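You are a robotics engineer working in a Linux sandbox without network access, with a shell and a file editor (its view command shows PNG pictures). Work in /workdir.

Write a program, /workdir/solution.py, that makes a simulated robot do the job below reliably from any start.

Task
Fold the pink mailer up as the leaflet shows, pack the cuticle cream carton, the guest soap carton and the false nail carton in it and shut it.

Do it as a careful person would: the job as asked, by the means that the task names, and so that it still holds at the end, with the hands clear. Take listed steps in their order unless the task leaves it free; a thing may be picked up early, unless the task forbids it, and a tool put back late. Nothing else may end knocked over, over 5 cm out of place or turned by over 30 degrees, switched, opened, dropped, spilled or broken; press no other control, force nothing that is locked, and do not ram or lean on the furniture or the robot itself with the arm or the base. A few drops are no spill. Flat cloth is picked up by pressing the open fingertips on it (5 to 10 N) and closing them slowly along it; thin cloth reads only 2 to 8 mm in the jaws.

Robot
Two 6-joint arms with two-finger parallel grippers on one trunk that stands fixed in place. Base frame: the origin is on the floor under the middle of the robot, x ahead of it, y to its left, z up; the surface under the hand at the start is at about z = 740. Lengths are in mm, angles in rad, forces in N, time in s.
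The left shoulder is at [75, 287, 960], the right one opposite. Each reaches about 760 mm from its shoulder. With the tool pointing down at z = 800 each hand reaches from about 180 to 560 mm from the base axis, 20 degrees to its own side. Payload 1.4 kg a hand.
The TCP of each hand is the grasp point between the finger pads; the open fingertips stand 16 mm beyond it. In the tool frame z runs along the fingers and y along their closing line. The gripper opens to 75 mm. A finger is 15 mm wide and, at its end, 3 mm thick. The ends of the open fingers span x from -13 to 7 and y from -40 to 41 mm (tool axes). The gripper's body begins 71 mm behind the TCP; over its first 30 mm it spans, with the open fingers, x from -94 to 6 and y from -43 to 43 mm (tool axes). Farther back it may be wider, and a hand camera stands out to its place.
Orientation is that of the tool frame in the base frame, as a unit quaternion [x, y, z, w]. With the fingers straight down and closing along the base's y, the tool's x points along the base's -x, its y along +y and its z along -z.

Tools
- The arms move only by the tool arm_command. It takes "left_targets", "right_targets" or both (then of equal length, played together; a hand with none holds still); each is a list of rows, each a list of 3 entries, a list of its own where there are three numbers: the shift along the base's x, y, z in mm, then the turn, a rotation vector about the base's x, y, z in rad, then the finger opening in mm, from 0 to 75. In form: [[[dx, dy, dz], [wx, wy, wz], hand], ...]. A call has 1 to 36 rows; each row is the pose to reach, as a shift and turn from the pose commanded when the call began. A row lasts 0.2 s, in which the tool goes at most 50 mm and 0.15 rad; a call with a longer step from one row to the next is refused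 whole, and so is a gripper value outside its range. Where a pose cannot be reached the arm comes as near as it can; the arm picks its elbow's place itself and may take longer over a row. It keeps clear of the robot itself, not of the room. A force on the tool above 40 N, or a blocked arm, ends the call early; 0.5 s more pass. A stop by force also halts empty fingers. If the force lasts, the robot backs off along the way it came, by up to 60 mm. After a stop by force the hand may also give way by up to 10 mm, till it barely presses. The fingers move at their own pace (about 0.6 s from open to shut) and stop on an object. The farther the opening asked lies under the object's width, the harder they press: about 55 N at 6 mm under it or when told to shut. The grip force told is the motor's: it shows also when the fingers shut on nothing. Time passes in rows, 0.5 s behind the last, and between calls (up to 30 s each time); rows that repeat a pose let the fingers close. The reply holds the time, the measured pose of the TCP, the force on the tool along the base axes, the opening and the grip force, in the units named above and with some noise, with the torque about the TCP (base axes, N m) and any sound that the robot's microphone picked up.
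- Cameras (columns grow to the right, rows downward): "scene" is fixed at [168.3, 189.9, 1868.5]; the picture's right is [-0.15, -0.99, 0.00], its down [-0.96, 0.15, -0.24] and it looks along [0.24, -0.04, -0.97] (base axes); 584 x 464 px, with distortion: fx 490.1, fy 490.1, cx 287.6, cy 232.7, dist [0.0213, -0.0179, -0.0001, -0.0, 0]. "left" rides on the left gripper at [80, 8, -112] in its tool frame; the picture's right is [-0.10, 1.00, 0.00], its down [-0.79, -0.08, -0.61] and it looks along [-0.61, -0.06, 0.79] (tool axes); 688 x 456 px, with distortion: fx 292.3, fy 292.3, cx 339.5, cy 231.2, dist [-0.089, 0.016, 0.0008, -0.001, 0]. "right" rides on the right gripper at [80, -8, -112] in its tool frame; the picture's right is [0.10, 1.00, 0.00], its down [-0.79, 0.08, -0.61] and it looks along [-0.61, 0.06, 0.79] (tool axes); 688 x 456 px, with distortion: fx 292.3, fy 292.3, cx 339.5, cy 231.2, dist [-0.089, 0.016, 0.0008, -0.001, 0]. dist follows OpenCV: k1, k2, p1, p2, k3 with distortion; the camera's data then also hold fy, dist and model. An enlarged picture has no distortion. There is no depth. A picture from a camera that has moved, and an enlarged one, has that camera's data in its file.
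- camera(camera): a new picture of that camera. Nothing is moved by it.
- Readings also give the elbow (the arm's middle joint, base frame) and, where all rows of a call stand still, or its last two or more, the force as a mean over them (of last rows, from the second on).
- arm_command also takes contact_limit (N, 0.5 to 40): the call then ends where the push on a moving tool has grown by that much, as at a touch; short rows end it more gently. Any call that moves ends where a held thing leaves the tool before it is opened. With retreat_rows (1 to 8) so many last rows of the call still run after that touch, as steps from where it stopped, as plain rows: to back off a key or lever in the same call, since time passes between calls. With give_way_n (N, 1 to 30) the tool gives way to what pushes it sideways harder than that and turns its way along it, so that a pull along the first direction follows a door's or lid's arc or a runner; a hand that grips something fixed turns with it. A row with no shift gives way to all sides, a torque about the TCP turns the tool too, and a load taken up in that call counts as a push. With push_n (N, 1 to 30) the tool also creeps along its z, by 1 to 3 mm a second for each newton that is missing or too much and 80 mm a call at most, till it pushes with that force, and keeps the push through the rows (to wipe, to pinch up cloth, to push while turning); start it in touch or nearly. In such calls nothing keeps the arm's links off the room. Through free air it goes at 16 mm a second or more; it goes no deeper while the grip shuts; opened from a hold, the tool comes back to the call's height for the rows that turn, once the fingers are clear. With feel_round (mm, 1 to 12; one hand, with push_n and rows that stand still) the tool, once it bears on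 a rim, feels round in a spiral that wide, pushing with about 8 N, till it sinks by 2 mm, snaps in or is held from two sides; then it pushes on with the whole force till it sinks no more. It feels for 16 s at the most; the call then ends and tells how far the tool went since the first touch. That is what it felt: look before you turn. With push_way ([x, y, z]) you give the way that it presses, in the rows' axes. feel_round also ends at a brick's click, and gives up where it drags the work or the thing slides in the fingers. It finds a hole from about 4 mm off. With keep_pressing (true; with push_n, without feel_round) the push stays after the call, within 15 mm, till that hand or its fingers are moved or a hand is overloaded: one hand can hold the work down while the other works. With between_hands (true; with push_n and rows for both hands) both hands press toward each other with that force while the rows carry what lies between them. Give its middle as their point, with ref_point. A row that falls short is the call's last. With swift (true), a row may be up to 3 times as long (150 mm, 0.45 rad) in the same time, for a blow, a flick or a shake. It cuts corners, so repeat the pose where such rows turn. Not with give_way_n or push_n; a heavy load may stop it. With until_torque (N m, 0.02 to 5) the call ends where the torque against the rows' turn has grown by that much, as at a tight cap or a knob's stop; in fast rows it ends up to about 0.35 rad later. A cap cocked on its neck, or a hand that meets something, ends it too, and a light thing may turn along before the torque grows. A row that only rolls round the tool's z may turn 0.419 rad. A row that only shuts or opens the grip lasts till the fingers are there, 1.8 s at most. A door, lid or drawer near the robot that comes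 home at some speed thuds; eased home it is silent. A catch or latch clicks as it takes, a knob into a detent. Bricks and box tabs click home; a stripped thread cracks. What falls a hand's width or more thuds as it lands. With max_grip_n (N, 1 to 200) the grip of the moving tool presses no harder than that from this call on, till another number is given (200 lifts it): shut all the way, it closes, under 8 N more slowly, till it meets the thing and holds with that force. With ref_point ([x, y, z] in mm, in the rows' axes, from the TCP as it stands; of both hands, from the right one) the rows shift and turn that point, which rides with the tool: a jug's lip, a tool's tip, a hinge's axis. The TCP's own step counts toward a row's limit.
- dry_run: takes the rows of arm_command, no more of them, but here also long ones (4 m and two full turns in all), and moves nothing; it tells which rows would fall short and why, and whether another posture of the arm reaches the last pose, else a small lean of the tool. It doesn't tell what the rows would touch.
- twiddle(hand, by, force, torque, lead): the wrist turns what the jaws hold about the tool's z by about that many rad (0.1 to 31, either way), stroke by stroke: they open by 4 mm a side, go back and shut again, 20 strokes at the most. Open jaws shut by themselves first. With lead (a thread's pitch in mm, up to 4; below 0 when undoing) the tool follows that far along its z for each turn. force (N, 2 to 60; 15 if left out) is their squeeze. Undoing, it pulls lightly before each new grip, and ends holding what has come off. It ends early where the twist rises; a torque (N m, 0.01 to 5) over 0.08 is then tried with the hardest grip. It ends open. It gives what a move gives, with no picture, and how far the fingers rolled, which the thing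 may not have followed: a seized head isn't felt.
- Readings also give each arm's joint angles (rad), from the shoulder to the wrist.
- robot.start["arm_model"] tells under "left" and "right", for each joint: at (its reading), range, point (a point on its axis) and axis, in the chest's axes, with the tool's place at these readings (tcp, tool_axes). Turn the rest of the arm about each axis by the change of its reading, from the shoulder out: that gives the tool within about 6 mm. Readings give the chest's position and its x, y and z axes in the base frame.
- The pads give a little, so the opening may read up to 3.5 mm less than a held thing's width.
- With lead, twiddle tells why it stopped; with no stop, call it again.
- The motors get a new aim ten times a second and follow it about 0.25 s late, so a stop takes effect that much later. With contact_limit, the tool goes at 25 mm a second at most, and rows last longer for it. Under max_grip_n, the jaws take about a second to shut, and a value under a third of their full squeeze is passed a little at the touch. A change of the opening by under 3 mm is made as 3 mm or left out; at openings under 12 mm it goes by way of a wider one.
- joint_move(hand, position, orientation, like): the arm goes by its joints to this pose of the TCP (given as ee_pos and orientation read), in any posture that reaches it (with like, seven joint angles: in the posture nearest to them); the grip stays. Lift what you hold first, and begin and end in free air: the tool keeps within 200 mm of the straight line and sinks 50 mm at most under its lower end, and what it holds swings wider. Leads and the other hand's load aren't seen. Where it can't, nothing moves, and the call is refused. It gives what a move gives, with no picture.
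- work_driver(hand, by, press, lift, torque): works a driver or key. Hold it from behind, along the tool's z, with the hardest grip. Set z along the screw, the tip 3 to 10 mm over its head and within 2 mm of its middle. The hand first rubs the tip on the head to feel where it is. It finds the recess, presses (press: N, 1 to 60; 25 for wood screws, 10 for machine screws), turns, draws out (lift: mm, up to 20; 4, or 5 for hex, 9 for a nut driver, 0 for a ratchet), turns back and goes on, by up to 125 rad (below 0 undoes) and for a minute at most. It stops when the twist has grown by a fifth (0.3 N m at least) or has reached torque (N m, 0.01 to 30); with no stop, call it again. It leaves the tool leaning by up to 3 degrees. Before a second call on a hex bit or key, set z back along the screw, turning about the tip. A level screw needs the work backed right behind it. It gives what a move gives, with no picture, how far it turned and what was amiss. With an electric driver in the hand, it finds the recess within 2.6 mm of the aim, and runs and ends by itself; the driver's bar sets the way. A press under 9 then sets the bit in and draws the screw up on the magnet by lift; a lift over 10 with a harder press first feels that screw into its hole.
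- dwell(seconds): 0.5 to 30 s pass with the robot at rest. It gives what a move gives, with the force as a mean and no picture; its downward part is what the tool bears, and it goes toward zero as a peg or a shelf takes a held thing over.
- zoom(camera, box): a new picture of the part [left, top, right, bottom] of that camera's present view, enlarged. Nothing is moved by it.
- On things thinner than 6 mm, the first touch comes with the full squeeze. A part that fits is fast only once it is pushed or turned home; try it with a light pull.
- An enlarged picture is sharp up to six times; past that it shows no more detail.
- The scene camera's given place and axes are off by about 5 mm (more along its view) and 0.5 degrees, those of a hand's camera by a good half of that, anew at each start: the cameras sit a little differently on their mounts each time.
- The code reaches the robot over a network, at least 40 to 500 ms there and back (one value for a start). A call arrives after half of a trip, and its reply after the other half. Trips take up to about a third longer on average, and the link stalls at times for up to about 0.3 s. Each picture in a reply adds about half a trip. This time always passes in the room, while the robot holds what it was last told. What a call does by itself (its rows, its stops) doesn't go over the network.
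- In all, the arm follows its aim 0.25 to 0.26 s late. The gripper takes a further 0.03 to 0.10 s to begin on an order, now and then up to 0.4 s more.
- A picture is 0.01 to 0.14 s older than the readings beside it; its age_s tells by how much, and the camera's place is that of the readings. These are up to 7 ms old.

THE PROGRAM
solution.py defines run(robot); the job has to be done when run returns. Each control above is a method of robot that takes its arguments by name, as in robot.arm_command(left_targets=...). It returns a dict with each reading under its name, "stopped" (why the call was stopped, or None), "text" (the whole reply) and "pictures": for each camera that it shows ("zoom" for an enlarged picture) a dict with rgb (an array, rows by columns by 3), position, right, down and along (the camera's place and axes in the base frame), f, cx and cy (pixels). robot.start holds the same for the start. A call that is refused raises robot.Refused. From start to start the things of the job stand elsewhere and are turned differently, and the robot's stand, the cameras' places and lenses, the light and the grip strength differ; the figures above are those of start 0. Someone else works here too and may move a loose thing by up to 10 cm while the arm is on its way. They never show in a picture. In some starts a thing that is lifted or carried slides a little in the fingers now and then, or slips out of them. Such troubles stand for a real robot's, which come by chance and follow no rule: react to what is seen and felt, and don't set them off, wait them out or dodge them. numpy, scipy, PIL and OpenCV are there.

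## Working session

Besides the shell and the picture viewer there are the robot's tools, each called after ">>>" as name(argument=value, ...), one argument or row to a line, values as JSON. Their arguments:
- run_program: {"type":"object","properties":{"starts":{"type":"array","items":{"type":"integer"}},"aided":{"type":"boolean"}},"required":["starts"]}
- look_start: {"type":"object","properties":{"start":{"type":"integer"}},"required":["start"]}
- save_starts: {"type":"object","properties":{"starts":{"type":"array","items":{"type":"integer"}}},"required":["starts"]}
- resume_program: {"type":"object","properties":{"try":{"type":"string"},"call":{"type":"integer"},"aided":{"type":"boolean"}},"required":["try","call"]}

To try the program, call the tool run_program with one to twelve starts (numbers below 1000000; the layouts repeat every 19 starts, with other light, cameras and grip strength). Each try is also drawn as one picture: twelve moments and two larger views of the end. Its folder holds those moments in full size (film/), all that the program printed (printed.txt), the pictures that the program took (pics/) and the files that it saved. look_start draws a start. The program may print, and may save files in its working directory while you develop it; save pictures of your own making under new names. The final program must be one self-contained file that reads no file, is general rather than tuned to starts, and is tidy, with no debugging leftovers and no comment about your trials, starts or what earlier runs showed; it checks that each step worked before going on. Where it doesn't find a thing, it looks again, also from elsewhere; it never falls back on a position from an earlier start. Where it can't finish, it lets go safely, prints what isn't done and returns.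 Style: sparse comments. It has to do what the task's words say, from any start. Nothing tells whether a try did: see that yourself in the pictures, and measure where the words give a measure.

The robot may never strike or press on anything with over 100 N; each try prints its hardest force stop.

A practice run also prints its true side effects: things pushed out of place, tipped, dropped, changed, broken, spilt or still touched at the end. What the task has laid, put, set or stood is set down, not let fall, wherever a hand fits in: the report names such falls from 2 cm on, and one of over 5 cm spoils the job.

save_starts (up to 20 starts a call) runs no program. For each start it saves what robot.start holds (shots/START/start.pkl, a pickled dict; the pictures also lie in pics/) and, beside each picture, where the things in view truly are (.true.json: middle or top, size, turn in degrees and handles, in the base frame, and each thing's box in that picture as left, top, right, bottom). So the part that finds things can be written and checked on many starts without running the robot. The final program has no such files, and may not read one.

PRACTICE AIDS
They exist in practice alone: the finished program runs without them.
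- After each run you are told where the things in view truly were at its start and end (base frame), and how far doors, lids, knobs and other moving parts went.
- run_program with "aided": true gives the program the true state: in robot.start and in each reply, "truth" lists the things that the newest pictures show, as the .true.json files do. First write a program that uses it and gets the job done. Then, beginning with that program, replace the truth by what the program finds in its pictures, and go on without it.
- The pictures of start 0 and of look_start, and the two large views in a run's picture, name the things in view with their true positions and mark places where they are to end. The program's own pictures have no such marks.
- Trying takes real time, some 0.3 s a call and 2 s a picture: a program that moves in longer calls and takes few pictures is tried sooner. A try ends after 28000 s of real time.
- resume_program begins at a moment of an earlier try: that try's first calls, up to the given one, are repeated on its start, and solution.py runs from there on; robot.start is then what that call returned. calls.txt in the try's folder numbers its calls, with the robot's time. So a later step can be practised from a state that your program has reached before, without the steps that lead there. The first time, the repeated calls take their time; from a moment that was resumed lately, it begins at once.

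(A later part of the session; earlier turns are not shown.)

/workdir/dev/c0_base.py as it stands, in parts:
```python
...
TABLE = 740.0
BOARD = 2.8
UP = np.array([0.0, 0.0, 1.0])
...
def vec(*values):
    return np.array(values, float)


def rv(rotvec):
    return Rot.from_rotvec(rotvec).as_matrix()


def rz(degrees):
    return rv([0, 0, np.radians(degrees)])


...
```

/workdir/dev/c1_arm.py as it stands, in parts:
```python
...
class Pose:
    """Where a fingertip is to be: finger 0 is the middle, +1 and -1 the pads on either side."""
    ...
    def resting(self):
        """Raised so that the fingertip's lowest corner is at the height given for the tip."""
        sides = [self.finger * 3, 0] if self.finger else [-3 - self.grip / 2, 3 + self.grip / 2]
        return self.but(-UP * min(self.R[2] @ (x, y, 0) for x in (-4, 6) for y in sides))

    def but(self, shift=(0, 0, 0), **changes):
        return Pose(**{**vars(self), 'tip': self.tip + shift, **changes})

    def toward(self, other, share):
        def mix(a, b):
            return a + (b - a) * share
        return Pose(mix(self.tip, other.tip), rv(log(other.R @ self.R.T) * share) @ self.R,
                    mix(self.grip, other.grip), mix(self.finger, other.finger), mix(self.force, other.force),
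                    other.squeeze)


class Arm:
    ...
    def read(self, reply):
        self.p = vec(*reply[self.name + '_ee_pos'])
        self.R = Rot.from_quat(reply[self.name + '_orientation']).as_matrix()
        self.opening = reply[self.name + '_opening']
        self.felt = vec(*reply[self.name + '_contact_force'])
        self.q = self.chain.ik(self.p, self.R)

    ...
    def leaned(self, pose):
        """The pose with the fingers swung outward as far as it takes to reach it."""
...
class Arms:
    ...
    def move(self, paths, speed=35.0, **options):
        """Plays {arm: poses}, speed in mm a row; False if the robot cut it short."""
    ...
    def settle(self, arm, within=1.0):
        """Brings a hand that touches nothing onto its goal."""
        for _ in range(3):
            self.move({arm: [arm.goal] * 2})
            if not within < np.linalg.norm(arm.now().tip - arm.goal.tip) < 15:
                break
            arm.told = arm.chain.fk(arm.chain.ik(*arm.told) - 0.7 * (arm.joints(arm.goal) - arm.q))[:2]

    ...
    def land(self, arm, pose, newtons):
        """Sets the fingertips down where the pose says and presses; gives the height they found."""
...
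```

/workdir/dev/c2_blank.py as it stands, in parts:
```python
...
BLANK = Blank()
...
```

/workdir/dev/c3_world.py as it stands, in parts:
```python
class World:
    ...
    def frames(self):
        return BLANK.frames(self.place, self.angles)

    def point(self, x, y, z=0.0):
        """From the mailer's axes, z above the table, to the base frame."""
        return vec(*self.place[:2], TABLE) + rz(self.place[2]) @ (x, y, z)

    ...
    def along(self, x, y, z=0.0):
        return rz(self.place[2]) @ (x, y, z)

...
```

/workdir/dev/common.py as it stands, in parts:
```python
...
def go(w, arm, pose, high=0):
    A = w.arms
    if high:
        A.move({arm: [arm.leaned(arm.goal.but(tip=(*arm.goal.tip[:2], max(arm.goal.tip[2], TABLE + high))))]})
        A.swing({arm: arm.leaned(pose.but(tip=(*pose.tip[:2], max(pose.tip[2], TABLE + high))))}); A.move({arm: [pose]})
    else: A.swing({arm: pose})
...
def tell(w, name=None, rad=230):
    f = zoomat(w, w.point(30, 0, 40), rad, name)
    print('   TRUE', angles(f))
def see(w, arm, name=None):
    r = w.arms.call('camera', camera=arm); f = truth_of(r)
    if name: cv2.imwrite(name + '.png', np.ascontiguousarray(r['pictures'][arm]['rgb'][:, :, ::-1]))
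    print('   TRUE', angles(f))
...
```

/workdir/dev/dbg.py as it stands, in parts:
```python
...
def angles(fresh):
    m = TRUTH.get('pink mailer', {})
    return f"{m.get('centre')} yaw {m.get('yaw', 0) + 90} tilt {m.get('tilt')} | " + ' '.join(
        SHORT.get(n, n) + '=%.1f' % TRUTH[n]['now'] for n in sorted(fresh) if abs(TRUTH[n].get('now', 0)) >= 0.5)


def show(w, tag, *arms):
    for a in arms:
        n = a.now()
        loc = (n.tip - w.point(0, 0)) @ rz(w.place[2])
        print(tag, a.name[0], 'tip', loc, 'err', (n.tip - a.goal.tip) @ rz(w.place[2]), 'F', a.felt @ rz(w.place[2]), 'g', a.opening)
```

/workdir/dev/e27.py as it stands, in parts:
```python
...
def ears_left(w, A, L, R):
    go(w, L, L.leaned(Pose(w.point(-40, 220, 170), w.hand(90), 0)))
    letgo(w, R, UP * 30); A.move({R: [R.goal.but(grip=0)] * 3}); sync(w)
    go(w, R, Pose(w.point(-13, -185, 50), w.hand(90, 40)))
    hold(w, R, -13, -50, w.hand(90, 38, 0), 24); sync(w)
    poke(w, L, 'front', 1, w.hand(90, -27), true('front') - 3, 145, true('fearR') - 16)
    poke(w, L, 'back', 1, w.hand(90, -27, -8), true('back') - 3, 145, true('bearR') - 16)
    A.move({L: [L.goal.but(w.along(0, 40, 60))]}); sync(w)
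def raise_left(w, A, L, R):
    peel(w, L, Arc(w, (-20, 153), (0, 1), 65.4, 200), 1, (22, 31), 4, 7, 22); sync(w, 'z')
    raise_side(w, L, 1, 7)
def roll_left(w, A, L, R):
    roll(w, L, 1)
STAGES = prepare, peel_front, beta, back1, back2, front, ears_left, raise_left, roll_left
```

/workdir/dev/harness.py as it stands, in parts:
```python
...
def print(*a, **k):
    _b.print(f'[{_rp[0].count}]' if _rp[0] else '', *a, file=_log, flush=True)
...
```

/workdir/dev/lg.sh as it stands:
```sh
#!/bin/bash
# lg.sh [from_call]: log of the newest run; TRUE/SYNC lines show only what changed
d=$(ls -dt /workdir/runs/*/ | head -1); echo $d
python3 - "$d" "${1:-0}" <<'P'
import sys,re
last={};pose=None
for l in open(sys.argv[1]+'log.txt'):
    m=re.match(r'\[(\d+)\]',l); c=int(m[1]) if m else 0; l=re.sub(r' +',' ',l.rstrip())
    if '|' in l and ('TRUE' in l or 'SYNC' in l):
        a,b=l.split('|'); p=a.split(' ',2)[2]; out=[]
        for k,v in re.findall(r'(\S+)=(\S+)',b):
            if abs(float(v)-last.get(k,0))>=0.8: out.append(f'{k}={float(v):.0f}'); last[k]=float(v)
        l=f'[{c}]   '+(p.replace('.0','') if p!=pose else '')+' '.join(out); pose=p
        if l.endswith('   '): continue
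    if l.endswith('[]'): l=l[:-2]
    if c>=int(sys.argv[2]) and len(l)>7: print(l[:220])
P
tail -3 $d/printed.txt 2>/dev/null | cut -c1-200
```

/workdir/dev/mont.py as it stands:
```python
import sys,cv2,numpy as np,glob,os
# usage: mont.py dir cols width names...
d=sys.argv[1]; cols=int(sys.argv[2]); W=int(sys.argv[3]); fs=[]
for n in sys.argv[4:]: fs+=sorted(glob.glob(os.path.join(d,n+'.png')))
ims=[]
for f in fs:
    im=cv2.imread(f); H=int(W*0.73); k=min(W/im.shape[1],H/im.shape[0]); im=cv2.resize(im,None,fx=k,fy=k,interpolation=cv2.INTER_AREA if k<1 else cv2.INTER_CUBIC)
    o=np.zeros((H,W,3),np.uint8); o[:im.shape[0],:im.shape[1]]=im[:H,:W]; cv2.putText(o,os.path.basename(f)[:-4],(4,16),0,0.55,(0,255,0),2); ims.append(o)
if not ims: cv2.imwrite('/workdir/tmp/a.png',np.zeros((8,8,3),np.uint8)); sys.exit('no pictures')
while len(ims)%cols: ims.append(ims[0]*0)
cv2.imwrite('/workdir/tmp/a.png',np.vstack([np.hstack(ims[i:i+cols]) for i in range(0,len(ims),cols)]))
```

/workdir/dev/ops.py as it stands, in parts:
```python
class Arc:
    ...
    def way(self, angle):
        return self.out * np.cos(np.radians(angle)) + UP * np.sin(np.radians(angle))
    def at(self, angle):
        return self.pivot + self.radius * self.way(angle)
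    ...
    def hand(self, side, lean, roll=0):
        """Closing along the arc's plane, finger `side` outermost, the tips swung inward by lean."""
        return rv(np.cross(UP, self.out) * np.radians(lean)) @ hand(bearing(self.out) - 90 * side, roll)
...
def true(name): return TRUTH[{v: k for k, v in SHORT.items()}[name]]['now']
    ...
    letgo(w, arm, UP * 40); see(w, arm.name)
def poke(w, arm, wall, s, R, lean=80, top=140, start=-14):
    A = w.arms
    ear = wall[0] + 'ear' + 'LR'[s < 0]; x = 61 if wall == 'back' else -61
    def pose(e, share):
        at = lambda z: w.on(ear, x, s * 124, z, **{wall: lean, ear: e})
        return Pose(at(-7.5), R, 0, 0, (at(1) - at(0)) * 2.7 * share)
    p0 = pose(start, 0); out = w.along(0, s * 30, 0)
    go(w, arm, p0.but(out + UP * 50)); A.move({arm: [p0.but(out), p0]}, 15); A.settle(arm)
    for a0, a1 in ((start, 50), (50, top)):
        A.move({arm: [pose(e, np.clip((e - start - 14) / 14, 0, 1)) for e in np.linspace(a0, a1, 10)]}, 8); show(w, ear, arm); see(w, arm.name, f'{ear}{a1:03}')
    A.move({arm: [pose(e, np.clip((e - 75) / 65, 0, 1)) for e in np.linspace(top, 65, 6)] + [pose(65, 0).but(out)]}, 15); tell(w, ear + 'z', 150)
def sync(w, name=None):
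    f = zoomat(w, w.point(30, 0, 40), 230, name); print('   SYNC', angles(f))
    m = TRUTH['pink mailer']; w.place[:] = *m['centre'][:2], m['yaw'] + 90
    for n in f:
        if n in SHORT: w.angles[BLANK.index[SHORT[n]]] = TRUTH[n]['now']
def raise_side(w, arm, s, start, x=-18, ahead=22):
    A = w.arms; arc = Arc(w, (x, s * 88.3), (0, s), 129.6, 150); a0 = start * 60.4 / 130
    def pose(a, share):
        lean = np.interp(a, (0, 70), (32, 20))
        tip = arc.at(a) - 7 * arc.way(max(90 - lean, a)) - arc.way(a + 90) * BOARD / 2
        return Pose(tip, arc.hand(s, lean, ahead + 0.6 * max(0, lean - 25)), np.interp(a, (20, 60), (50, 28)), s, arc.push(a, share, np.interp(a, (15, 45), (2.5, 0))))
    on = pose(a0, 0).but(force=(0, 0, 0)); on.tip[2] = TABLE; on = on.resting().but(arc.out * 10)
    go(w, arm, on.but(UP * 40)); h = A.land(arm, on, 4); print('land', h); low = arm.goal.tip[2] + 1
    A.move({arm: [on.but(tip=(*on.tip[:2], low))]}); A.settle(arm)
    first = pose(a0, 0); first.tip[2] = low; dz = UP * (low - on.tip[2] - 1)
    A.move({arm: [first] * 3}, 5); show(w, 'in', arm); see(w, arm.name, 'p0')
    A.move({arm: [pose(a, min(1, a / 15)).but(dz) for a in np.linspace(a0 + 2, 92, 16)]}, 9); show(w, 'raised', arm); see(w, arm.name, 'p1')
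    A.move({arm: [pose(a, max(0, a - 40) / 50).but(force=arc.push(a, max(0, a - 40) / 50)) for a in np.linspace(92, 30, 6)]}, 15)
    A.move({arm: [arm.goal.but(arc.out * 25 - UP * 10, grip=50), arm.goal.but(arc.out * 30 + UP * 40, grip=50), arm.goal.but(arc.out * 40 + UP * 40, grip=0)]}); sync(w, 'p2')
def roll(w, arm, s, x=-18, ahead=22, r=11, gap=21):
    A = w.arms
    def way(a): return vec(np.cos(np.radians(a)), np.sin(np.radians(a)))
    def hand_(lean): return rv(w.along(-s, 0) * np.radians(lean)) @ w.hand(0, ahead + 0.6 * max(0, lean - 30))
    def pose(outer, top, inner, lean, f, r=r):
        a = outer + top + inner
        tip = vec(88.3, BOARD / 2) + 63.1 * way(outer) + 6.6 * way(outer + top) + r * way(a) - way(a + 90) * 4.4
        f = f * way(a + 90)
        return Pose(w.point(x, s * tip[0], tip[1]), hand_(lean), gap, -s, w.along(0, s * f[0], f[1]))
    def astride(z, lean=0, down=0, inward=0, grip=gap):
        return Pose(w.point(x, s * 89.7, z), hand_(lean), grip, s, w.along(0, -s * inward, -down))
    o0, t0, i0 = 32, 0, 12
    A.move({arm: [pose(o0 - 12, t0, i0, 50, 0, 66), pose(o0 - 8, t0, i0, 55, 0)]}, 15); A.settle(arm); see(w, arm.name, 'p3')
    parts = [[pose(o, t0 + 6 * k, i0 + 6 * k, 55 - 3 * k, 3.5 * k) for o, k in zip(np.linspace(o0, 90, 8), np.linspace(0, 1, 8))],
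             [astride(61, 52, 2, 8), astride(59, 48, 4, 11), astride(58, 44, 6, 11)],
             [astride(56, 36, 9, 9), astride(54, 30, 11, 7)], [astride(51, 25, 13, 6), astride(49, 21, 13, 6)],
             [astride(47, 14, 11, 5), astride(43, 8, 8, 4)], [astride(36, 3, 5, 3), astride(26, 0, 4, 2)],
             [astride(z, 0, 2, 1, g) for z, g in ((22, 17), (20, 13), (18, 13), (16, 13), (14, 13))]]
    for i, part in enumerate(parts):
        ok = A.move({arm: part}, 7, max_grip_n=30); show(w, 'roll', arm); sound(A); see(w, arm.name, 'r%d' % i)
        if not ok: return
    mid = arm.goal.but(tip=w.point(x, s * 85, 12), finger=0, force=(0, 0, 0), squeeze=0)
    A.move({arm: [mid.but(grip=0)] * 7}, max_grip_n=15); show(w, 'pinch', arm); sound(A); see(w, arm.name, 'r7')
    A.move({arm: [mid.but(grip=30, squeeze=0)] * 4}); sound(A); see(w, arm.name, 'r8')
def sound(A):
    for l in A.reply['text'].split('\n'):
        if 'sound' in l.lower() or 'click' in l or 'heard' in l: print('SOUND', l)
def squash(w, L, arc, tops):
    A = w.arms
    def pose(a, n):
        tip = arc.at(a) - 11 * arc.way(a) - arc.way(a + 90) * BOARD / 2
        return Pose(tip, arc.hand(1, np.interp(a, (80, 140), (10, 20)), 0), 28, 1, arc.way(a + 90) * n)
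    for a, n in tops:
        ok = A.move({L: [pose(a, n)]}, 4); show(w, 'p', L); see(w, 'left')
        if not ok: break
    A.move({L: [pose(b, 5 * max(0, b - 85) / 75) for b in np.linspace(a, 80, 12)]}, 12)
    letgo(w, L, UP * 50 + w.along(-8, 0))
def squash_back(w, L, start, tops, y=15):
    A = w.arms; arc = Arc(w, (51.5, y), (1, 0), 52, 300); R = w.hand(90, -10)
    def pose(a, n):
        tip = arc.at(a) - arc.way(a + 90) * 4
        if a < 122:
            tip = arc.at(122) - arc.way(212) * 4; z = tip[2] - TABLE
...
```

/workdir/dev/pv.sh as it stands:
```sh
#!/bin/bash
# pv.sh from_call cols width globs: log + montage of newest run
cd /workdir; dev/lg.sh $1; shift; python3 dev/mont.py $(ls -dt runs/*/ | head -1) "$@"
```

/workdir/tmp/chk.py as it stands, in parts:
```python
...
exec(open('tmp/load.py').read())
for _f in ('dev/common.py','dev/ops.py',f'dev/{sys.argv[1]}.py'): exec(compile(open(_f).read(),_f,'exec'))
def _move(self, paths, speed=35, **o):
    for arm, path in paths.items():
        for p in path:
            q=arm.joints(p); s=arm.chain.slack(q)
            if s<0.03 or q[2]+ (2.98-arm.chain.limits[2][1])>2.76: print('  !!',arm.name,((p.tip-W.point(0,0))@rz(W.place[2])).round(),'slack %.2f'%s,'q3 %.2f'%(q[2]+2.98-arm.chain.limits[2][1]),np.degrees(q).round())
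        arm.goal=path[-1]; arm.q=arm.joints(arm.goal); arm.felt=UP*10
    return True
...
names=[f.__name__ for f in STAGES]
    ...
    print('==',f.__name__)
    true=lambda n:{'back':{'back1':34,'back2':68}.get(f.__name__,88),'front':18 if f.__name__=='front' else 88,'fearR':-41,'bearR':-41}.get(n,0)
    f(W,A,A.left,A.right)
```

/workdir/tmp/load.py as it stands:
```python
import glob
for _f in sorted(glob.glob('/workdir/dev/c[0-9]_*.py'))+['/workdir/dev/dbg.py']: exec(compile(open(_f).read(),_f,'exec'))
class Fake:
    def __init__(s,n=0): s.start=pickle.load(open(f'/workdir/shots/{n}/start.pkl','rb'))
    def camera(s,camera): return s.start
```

```bash
cd /workdir
python3 - <<'E'
s=open('dev/ops.py').read()
i=s.index('def raise_side(');j=s.index('def sound')
s=s[:i]+'''def way(a): return vec(np.cos(np.radians(a)), np.sin(np.radians(a)))
def fold(outer, top, inner, r): return vec(88.3, BOARD / 2) + 63.1 * way(outer) + 6.6 * way(outer + top) + r * way(outer + top + inner)
def side_pose(w, s, at, lean, grip, finger, f=(0, 0), x=-18, ahead=22):
    R = rv(w.along(-s, 0) * np.radians(lean)) @ w.hand(0, ahead + 0.6 * max(0, lean - 28))
    return Pose(w.point(x, s * at[0], at[1]), R, grip, finger * s, w.along(0, s * f[0], f[1]))
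def raise_side(w, arm, s, start):
    A = w.arms
    def pose(outer, top, inner, push, chord=0):
        a = outer + top + inner; lean = np.interp(a, (10, 80, 180), (32, 20, 12)); along = max(90 - lean, a)
        tip = fold(outer, top, inner, 60.4) - np.interp(a, (20, 90), (7, 12)) * way(along) - way(a + 90) * BOARD / 2
        return side_pose(w, s, tip, lean, np.interp(a, (30, 70, 120), (50, 28, 14)), 1, push * way(a + 90) - chord * way(outer + 4))
    on = pose(0, 0, start, 0); on.tip[2] = TABLE; on = on.resting().but(w.along(0, s * 10))
    go(w, arm, on.but(UP * 40)); h = A.land(arm, on, 4); print('land', h); low = arm.goal.tip[2] + 1
    A.move({arm: [on.but(tip=(*on.tip[:2], low))]}); A.settle(arm)
    first = pose(0, 0, start, 0, 2.5); first.tip[2] = low; dz = UP * (low - on.tip[2] - 1)
    A.move({arm: [first] * 3}, 5); show(w, 'in', arm); see(w, arm.name, 'p0')
    A.move({arm: [pose(a, a / 12, start + a / 12, min(1.3, a / 12), np.interp(a, (15, 45), (2.5, 0))).but(dz) for a in np.linspace(2, 88, 16)]}, 9); show(w, 'raised', arm); see(w, arm.name, 'p1')
    over = [pose(90, t, t + 6, 2.7, 0).but(dz) for t in np.linspace(10, 42, 6)]
    A.move({arm: over}, 9); show(w, 'over', arm); see(w, arm.name, 'p2')
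    A.move({arm: [pose(90, t, t + 4, (t - 15) / 10).but(dz) for t in np.linspace(40, 24, 4)] + [pose(o, 19, 21, max(0, o - 40) / 40) for o in np.linspace(85, 30, 6)]}, 12)
    A.move({arm: [arm.goal.but(w.along(0, s * 10, 30)), arm.goal.but(w.along(0, s * 50, 30), grip=25)]}); see(w, arm.name, 'p3')
def roll(w, arm, s, r=11, gap=24):
    A = w.arms
    def pose(outer, top, inner, lean, inward=0, down=0, r=r):
        return side_pose(w, s, fold(outer, top, inner, r) - way(outer + top + inner + 90) * 4.2, lean, gap, -1, (-inward, -down))
    def astride(z, lean=0, down=0, inward=0, grip=gap): return side_pose(w, s, (89.7, z), lean, grip, 1, (-inward, -down))
    o0, t0, i0 = (true(n + 'LR'[s < 0]) for n in ('outer', 'top', 'inner')); print(o0, t0, i0)
    A.move({arm: [pose(o0 - 16, t0, i0, 45, r=66), pose(o0 - 8, t0, i0, 45)]}, 15); A.settle(arm); see(w, arm.name, 'p4')
    parts = [[pose(o, t0 + 8 * k, i0 + 5 * k, 45 - 7 * k, 3.5 * k) for o, k in zip(np.linspace(o0, 90, 8), np.linspace(0, 1, 8))],
             [pose(90, 35, 28, 33, 5, 4), pose(90, 45, 31, 30, 4.5, 7), pose(90, 55, 33, 28, 4, 9)],
             [pose(90, 65, 34, 26, 3.5, 10), pose(90, 75, 35, 24, 3.5, 11)], [pose(90, 85, 37, 22, 3.5, 12), pose(90, 95, 40, 20, 3.5, 12)],
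             [astride(47, 14, 10, 3), astride(43, 8, 8, 3)], [astride(36, 3, 5, 2, 22), astride(26, 0, 4, 2, 20)],
             [astride(z, 0, 2, 1, g) for z, g in ((22, 17), (20, 13), (18, 13), (16, 13), (14, 13))]]
    for i, part in enumerate(parts):
        ok = A.move({arm: part}, 7, max_grip_n=30); show(w, 'roll', arm); sound(A); see(w, arm.name, 'r%d' % i)
        if not ok: return
    mid = arm.goal.but(tip=w.point(-18, s * 85, 12), finger=0, force=(0, 0, 0), squeeze=0)
    A.move({arm: [mid.but(grip=0)] * 7}, max_grip_n=15); show(w, 'pinch', arm); sound(A); see(w, arm.name, 'r7')
    A.move({arm: [mid.but(grip=30, squeeze=0)] * 4}); sound(A); see(w, arm.name, 'r8')
'''+s[j:]
open('dev/ops.py','w').write(s)
s=open('dev/e27.py').read()
s=s.replace("w.hand(90, 38, 0), 24)","w.hand(90, 38, 0), 30)").replace("w.hand(90, -27, -8)","w.hand(90, -27, -3)")
s=s.replace("    poke(w, L, 'back'","    sync(w); poke(w, L, 'back'")
open('dev/e27.py','w').write(s)
s=open('tmp/chk.py').read()
s=s.replace("'fearR':-41,","'outerL':40,'outerR':40,'topL':18,'topR':18,'innerL':20,'innerR':20,'fearR':-41,")
open('tmp/chk.py','w').write(s)
E
python3 tmp/chk.py e27 '(362,263,-17)' ears_left | grep -v land; dev/mk.sh e27 059 ears_left
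```

```text
== ears_left
== raise_left
== roll_left
40 18 20
059_start0 252
```

>>> resume_program(
  try="059_start0",
  call=252,
  aided=true,
)

```text
start 0: the program ran to its end; ended at 547 s after 109 calls; force stops 0; side effects: gift is still touched; gift left front ear is still touched; picture: runs/061_start0/film.png
truly, at the start (base frame, mm): pink mailer middle [381.0, 204.0, 741.0], turned -89.0 degrees; cuticle cream carton middle [433.0, -132.0, 753.0], turned 134.0 degrees; pink mailer top [385.0, 204.0, 743.0], turned -89.0 degrees; guest soap carton middle [389.0, -173.0, 752.0], turned 134.0 degrees; false nail carton middle [344.0, -216.0, 752.0], turned 134.0 degrees; gift tray middle [389.0, -173.0, 746.0], turned 134.0 degrees; pink mailer right front ear middle [301.0, 95.0, 741.0], turned to -0.0 degrees (shut 90.0, open 0.0); pink mailer right inner wall middle [384.0, 15.0, 741.0], turned to -0.0 degrees (shut 90.0, open 0.0); pink mailer front wall middle [299.0, 202.0, 741.0], turned to 0.0 degrees (shut 90.0, open 0.0); pink mailer right outer wall middle [383.0, 84.0, 741.0], turned to -0.0 degrees (shut 90.0, open 0.0); pink mailer right wall top middle [383.0, 49.0, 741.0], turned to -0.0 degrees (shut 90.0, open 0.0); pink mailer right back ear middle [464.0, 97.0, 741.0], turned to 0.0 degrees (shut 90.0, open 0.0); pink mailer left front ear middle [298.0, 310.0, 741.0], turned to -0.0 degrees (shut 90.0, open 0.0); pink mailer back wall middle [464.0, 205.0, 741.0], turned to -0.0 degrees (shut 90.0, open 0.0); pink mailer left outer wall middle [379.0, 324.0, 741.0], turned to -0.0 degrees (shut 90.0, open 0.0); pink mailer left wall top middle [379.0, 358.0, 741.0], turned to -0.0 degrees (shut 90.0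, open 0.0)
truly, at the end (base frame, mm): pink mailer middle [355.0, 262.0, 741.0], turned -103.0 degrees; cuticle cream carton middle [433.0, -132.0, 753.0], turned 134.0 degrees; pink mailer top [359.0, 261.0, 743.0], turned -103.0 degrees; guest soap carton middle [389.0, -173.0, 752.0], turned 134.0 degrees; false nail carton middle [344.0, -216.0, 752.0], turned 134.0 degrees; pink mailer left front ear middle [335.0, 373.0, 773.0], turned to 34.2 degrees (shut 90.0, open 0.0); pink mailer left outer wall middle [381.0, 379.0, 747.0], turned to 9.8 degrees (shut 90.0, open 0.0); pink mailer left back ear middle [408.0, 342.0, 775.0], turned to 77.6 degrees (shut 90.0, open 0.0); pink mailer right outer wall middle [328.0, 145.0, 742.0], turned to 0.0 degrees (shut 90.0, open 0.0); pink mailer right front ear middle [263.0, 178.0, 769.0], turned to -40.5 degrees (shut 90.0, open 0.0); pink mailer left wall top middle [389.0, 412.0, 754.0], turned to 24.1 degrees (shut 90.0, open 0.0); pink mailer front wall middle [299.0, 275.0, 772.0], turned to 80.5 degrees (shut 90.0, open 0.0); pink mailer right back ear middle [402.0, 147.0, 769.0], turned to -42.5 degrees (shut 90.0, open 0.0); pink mailer back wall middle [410.0, 250.0, 773.0], turned to 80.6 degrees (shut 90.0, open 0.0); pink mailer right wall top middle [321.0, 111.0, 742.0], turned to -0.2 degrees (shut 90.0, open 0.0); pink mailer left inner wall middle [394.0, 435.0, 778.0], turned to 11.7 degrees (shut 90.0, open 0.0)
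truly, parts that move: pink mailer right front ear turns from 90 (shut) to 0 (open) degrees: -0 at the start, -40.5 to -0 on the way, -40.5 at the end; pink mailer right inner wall turns from 90 (shut) to 0 (open) degrees: -0 at the start, -0 to 0.3 on the way, 0.2 at the end; pink mailer front wall turns from 90 (shut) to 0 (open) degrees: 0 at the start, 0 to 94.9 on the way, 80.5 at the end; pink mailer right outer wall turns from 90 (shut) to 0 (open) degrees: -0 at the start, -0 to -0 on the way, 0 at the end; pink mailer right wall top turns from 90 (shut) to 0 (open) degrees: -0 at the start, -0.3 to -0 on the way, -0.2 at the end; pink mailer right back ear turns from 90 (shut) to 0 (open) degrees: 0 at the start, -42.6 to 0 on the way, -42.5 at the end; pink mailer left front ear turns from 90 (shut) to 0 (open) degrees: -0 at the start, -40.5 to 148.2 on the way, 34.2 at the end; pink mailer back wall turns from 90 (shut) to 0 (open) degrees: -0 at the start, -0 to 96.1 on the way, 80.6 at the end
```

```bash
cd /workdir && dev/pv.sh 150 4 400 'p[2-4]' 'r?'
```

```text
/workdir/runs/061_start0/
[252] == ears_left
[257]   [361, 260, 742] yaw -17 tilt 0 back=91 fearL=-40 wingL=1 bearR=-43 fearR=-40 wingR=1
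[272] hold -1.3 r tip [-15.2 -50.8 -1.3] err [-2.8 -4. -6.4] F [ 0.7 4.6 24.3] g 0.0
[273]   [362, 262, 741] yaw -17 tilt 0 front=95
[279] fearL l tip [-19.5 116.6 12.7] err [6.7 0.7 2.6] F [-3.3 -1.5 1.5] g 0.0
[280]   front=93 bearL=-42 fearL=53
[281] fearL l tip [-27.3 53.7 10.8] err [-4.6 -3.7 0.8] F [ 1.9 3.2 -1.7] g 0.0
[282]   front=91 fearL=148
[284]   front=89 fearL=78
[291] bearL l tip [ 10.2 108.8 10.2] err [-16.7 -7. -1.7] F [ 4.1 4. -1.4] g 0.0
[292]   [355, 262, 741] yaw -13 tilt 0 back=86 bearL=56
[293] bearL l tip [12.7 50.6 14.2] err [-10.7 -6.7 2.2] F [-1.4 2.7 0.5] g 0.0
[294]   back=80 bearL=146 wingL=-5
[296]   bearL=78
[298]   wingL=-1
[298] == raise_left
[306] land 2.4254164237976283
[306] landed l tip [-23.4 150.3 6.1] err [-3.1 1.8 -1.4] F [ 2.2 -2.2 6.5] g 74.5
[307] shut l tip [-22.9 157.8 5.7] err [-2.5 9.3 -1.8] F [1.7 2.7 8.5] g 54.3
[308] peeled l tip [-22.7 154.9 2.8] err [-2.4 6.4 -5.5] F [-2.6 1.8 24.1] g 54.0
[309]   innerL=23
[311] shut l tip [-22.6 157.3 4.1] err [-2.2 8.8 -3.4] F [-1.9 2.6 17.2] g 54.0
[312] peeled l tip [-22.5 153.8 3.3] err [-2.1 5.3 -5.3] F [-0.5 4.9 11.5] g 54.0
[313]   innerL=28 topL=2
[316]   innerL=7 topL=-1
[326] land 1.995779526041133
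[330] in l tip [-18.8 210. 8.1] err [-0.8 -4.4 1.4] F [ 0.5 3.9 -1.5] g 50.9
[331]   innerL=11 outerL=1 topL=1
[332] raised l tip [-17.5 71.6 120.7] err [ 0.5 -3.3 1.7] F [2.2 3.9 0.4] g 16.7
[333]   front=84 fearL=89 innerL=20 outerL=86 topL=8
[334] over l tip [-20. 33.7 74.4] err [-2. -1.8 1.6] F [-1. 0.7 3. ] g 13.7
[335]   bearL=89 innerL=30 outerL=87 topL=60
[338]   innerL=12 topL=26
[338] == roll_left
[338] 87.0 25.6 12.1
[343]   bearL=78 fearL=78 outerL=26 topL=24
[344] roll l tip [-20.6 68.7 87. ] err [ -2.6 -10.1 6.8] F [ 1.2 3.4 -0.8] g 25.8
[345]   outerL=35
[346] roll l tip [-24.1 64.3 73.8] err [-6.1 -7.7 0.9] F [2.7 1.7 2.3] g 25.5
[347]   fearL=77
[348] roll l tip [-22.6 61.9 68.4] err [-4.6 -8.2 2. ] F [2. 1.9 7. ] g 25.5
[349]   front=86 outerL=30
[350] roll l tip [-18.7 61.3 62.9] err [-0.7 -9.7 3.7] F [3.4 1.3 9.4] g 25.5
[351]   front=89 fearL=74 outerL=16
[352] roll l tip [-31.4 70.9 40.3] err [-13.4 -18.8 -2.7] F [ 3. 0.8 -0.5] g 25.8
[353]   front=86 fearL=75 outerL=26
[354] roll l tip [-24.9 71.1 25.8] err [ -6.9 -18.6 -0.2] F [-0.9 -1.8 6.9] g 19.4
[356] roll l tip [-16.5 72.9 19.6] err [ 1.5 -16.8 5.6] F [-0.7 -7.8 28.6] g 12.5
[357]   front=93 fearL=60
[358] pinch l tip [-16.6 83.6 14.2] err [ 1.4 -1.4 2.2] F [-1.9 -2.2 1.5] g 0.8
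[359]   front=84 fearL=42 outerL=10
[361]   front=80 fearL=34
```

```bash
cd /workdir
python3 - <<'E'
s=open('dev/ops.py').read()
i=s.index('def raise_side(');j=s.index('def sound')
s=s[:i]+'''def roll(w, arm, s, start):
    A = w.arms
    def pose(outer, top, inner, push, chord=0, lean=None, grip=None):
        a = outer + top + inner; lean = np.interp(a, (10, 80, 150), (32, 22, 30)) if lean is None else lean; along = max(90 - lean, a)
        tip = fold(outer, top, inner, 60.4) - np.interp(a, (20, 90), (7, 13)) * way(along) - way(a + 90) * BOARD / 2
        return side_pose(w, s, tip, lean, np.interp(a, (30, 70, 120), (50, 28, 16)) if grip is None else grip, 1, push * way(a + 90) - chord * way(outer + 4))
    on = pose(0, 0, start, 0); on.tip[2] = TABLE; on = on.resting().but(w.along(0, s * 10))
    go(w, arm, on.but(UP * 40)); h = A.land(arm, on, 4); print('land', h); low = arm.goal.tip[2] + 1
    A.move({arm: [on.but(tip=(*on.tip[:2], low))]}); A.settle(arm)
    first = pose(0, 0, start, 0, 2.5); first.tip[2] = low; dz = UP * (low - on.tip[2] - 1)
    A.move({arm: [first] * 3}, 5); show(w, 'in', arm); see(w, arm.name, 'p0')
    A.move({arm: [pose(a, a / 12, start + a / 12, min(1.3, a / 12), np.interp(a, (15, 45), (2.5, 0))).but(dz) for a in np.linspace(2, 88, 16)]}, 9); show(w, 'raised', arm); see(w, arm.name, 'p1')
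    def tip(top, inner, lean, grip, r=48, f=(-1.5, -2.5)): return side_pose(w, s, fold(90, top, inner, r) - way(180 + top + inner) * 2.5, lean, grip, -1, f)
    def astride(z, grip, y=89.7, down=2.5): return side_pose(w, s, (y, z), 0, grip, 1, (-2.5, -down))
    parts = [[pose(90, t, 20 + t / 8, 2.7, 0) for t in np.linspace(10, 48, 6)],
             [pose(90, 50, 26, 2.7, 0, 30, g) for g in (12, 8, 4, 0, 0, 0)],
             [tip(50, 26, 10, 0)] + [tip(50, 26, 4, g) for g in np.linspace(6, 66, 11)] + [tip(50, 26, 4, 66)] * 2,
             [tip(62, 30, 2, 66), tip(74, 32, 0, 64)], [astride(44, 54, 92), astride(36, 47)], [astride(29, 39), astride(24, 31), astride(20, 24)],
             [astride(18, 19), astride(17, 15), astride(16, 15), astride(15, 15)]]
    for i, part in enumerate(parts):
        ok = A.move({arm: part}, 7, max_grip_n=30); show(w, 'roll', arm); sound(A); see(w, arm.name, 'r%d' % i)
        if not ok: return
    mid = arm.goal.but(tip=w.point(-18, s * 85, 14), finger=0, force=(0, 0, -2), squeeze=0)
    A.move({arm: [mid.but(grip=0)] * 7}, max_grip_n=15); show(w, 'pinch', arm); sound(A); see(w, arm.name, 'r7')
    A.move({arm: [mid.but(grip=30, squeeze=0)] * 4}); sound(A); see(w, arm.name, 'r8')
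'''+s[j:]
i=s.index('def poke(');j=s.index('def sync')
s=s[:i]+'''def poke(w, arm, wall, s, hand_, lean=80, top=140, start=-14, high=12):
    A = w.arms
    ear = wall[0] + 'ear' + 'LR'[s < 0]; x = (51.5 + high) * (1 if wall == 'back' else -1)
    def pose(e, share):
        at = lambda z: w.on(ear, x, s * 124, z, **{wall: lean, ear: e})
        return Pose(at(-7.5), hand_(e), 0, 0, (at(1) - at(0)) * 2 * share)
    p0 = pose(start, 0); out = w.along(0, s * 40, 0)
    go(w, arm, arm.leaned(p0.but(out * 1.5 + UP * 30))); A.move({arm: [p0.but(out), p0]}, 15); A.settle(arm)
    for a0, a1 in ((start, 50), (50, top)):
        A.move({arm: [pose(e, np.clip((e - start - 14) / 14, 0, 1)) for e in np.linspace(a0, a1, 10)]}, 8); show(w, ear, arm); see(w, arm.name, f'{ear}{a1:03}')
    A.move({arm: [pose(e, np.clip((e - 75) / 65, 0, 1)) for e in np.linspace(top, 65, 6)] + [pose(65, 0).but(out * 1.5)]}, 15); tell(w, ear + 'z', 150)
'''+s[j:]
open('dev/ops.py','w').write(s)
s=open('dev/e27.py').read()
s=s.replace("poke(w, L, 'front', 1, w.hand(90, -27),","poke(w, L, 'front', 1, lambda e: w.hand(90, -27),")
s=s.replace("w.hand(90, -27, -3), true('back') - 3, 145, true('bearR') - 16)","lambda e: w.hand(90, np.interp(e, (-20, 50), (-40, -33)), np.interp(e, (30, 110), (-3, -20))), true('back') - 3, 145, true('bearR') - 16, 20)")
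s=s.replace("    raise_side(w, L, 1, 7)\n","").replace("roll(w, L, 1)","roll(w, L, 1, 7)")
open('dev/e27.py','w').write(s)
E
cat > tmp/clear.py <<'E'
def _box(x,y,z,step=6):
    g=np.stack(np.meshgrid(*[np.linspace(a,b,max(2,int(abs(b-a)/step)+1)) for a,b in (x,y,z)]),-1).reshape(-1,3)
    return g[((g==g.min(0))|(g==g.max(0))).any(1)]
def hand_points(grip,side):
    P={}
    f=[]
    for d in np.arange(0,72,4.):
        x0=6-np.interp(d,(0,17,35,53,62),(10,27,42,69,98)); t=np.interp(d,(0,62),(3,28))
        for s in (1,-1):
            for x in np.linspace(x0,6,6): f+=[(x,s*(grip/2+t),18-d),(x,s*grip/2,18-d)]
    P['finger']=np.array(f)
    P['rail']=_box((-94,6),(-52,52),(-101,-71))
    P['motor']=np.array([(-44+33*np.cos(a),33*np.sin(a),z) for a in np.arange(0,6.3,0.3) for z in range(-210,-100,8)])
    P['cam']=np.r_[_box((58,104),(side*8-22,side*8+22),(-140,-96)),_box((-10,60),(-15,15),(-150,-125))]
    return P
def clearance(w,arm,pose,other=None):
    R,t=w.frames(); out={}
    H={k:pose.tcp+v@pose.R.T for k,v in hand_points(pose.grip,1 if arm.name=='left' else -1).items()}
    for k,P in H.items():
        if k!='finger': out[k,'table']=P[:,2].min()-TABLE
        else: out['flare','table']=P[len(P)//4:,2].min()-TABLE
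        for i,(n,o) in enumerate(BLANK.borders):
            q=(P-t[i])@R[i]; d=np.hypot(np.maximum((q[:,:2]@n.T-o).max(1),0),q[:,2])-1.4
            out[k,BLANK.names[i]]=d.min()
        if other is not None:
            from scipy.spatial import cKDTree
            O=np.concatenate([other.goal.tcp+v@other.goal.R.T for v in hand_points(other.goal.grip,1 if other.name=='left' else -1).values()])
            out[k,'HAND']=cKDTree(O).query(P)[0].min()-10
    return out
E
python3 - <<'E'
s=open('/workdir/tmp/chk.py').read()
s=s.replace("def _move(","exec(open('tmp/clear.py').read())\nNEAR={}\ndef _move(")
s=s.replace("        for p in path:\n","""        at=arm.goal
        for p in path:
            n=int(np.linalg.norm(p.tip-at.tip)/12)+1
            for i in range(n):
                m=at.toward(p,(i+1)/n)
                for k,d in clearance(W,arm,m,A.right if arm is A.left else A.left).items():
                    if d<6 and d<NEAR.get((arm.name[0],*k),(99,))[0]: NEAR[arm.name[0],*k]=(d,((m.tip-W.point(0,0))@rz(W.place[2])).round())
            at=p
""")
s=s.replace("    f(W,A,A.left,A.right)","""    for k,v in globals().get('STATE',{}).get(f.__name__,{}).items(): W.angles[BLANK.index[k]]=v
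    f(W,A,A.left,A.right)
    print('  near:','; '.join(f"{'/'.join(k)} {d:.0f} at {p}".replace('.','') for k,(d,p) in NEAR.items() if not (k[1]=='finger' and k[2] in globals().get('TOUCH',{}).get(f.__name__,'')))); NEAR.clear()""")
open('/workdir/tmp/chk.py','w').write(s)
E
cat >> dev/e27.py <<'E'
STATE = dict(ears_left=dict(front=92, back=91, fearL=-41, fearR=-41, bearL=-41, bearR=-41), raise_left=dict(front=88, back=88, fearL=78, bearL=78))
TOUCH = dict(ears_left='floor fearL bearL innerR outerR topR', raise_left='outerL topL innerL', roll_left='outerL topL innerL fearL bearL')
E
python3 tmp/chk.py e27 '(362,263,-17)' ears_left | grep -v land
```

```text
== ears_left
  !! left [ 90. 140.  18.] slack -0.30 q3 0.24 [ 25.  83. -74.  18. -31.  41.]
  !! left [ 74. 119.  19.] slack 0.03 q3 0.73 [ 25.  70. -46.   3. -31.  42.]
  !! left [ 21. 208.  84.] slack -0.05 q3 0.73 [ 37.  60. -46.   7. -27.  34.]
  near: r/rail/wingR 4 at [ -9 -91  53]; r/rail/flap 4 at [ -9 -91  53]; r/rail/lid 5 at [-10 -78  53]; l/finger/front 0 at [-24  57  16]; l/cam/wingL 4 at [ 90 100  18]; l/rail/wingL 5 at [25 57 24]
== raise_left
  near: l/finger/fearL 0 at [-20 149   6]; l/finger/bearL 4 at [-20 149   6]
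== roll_left
  near: 
```

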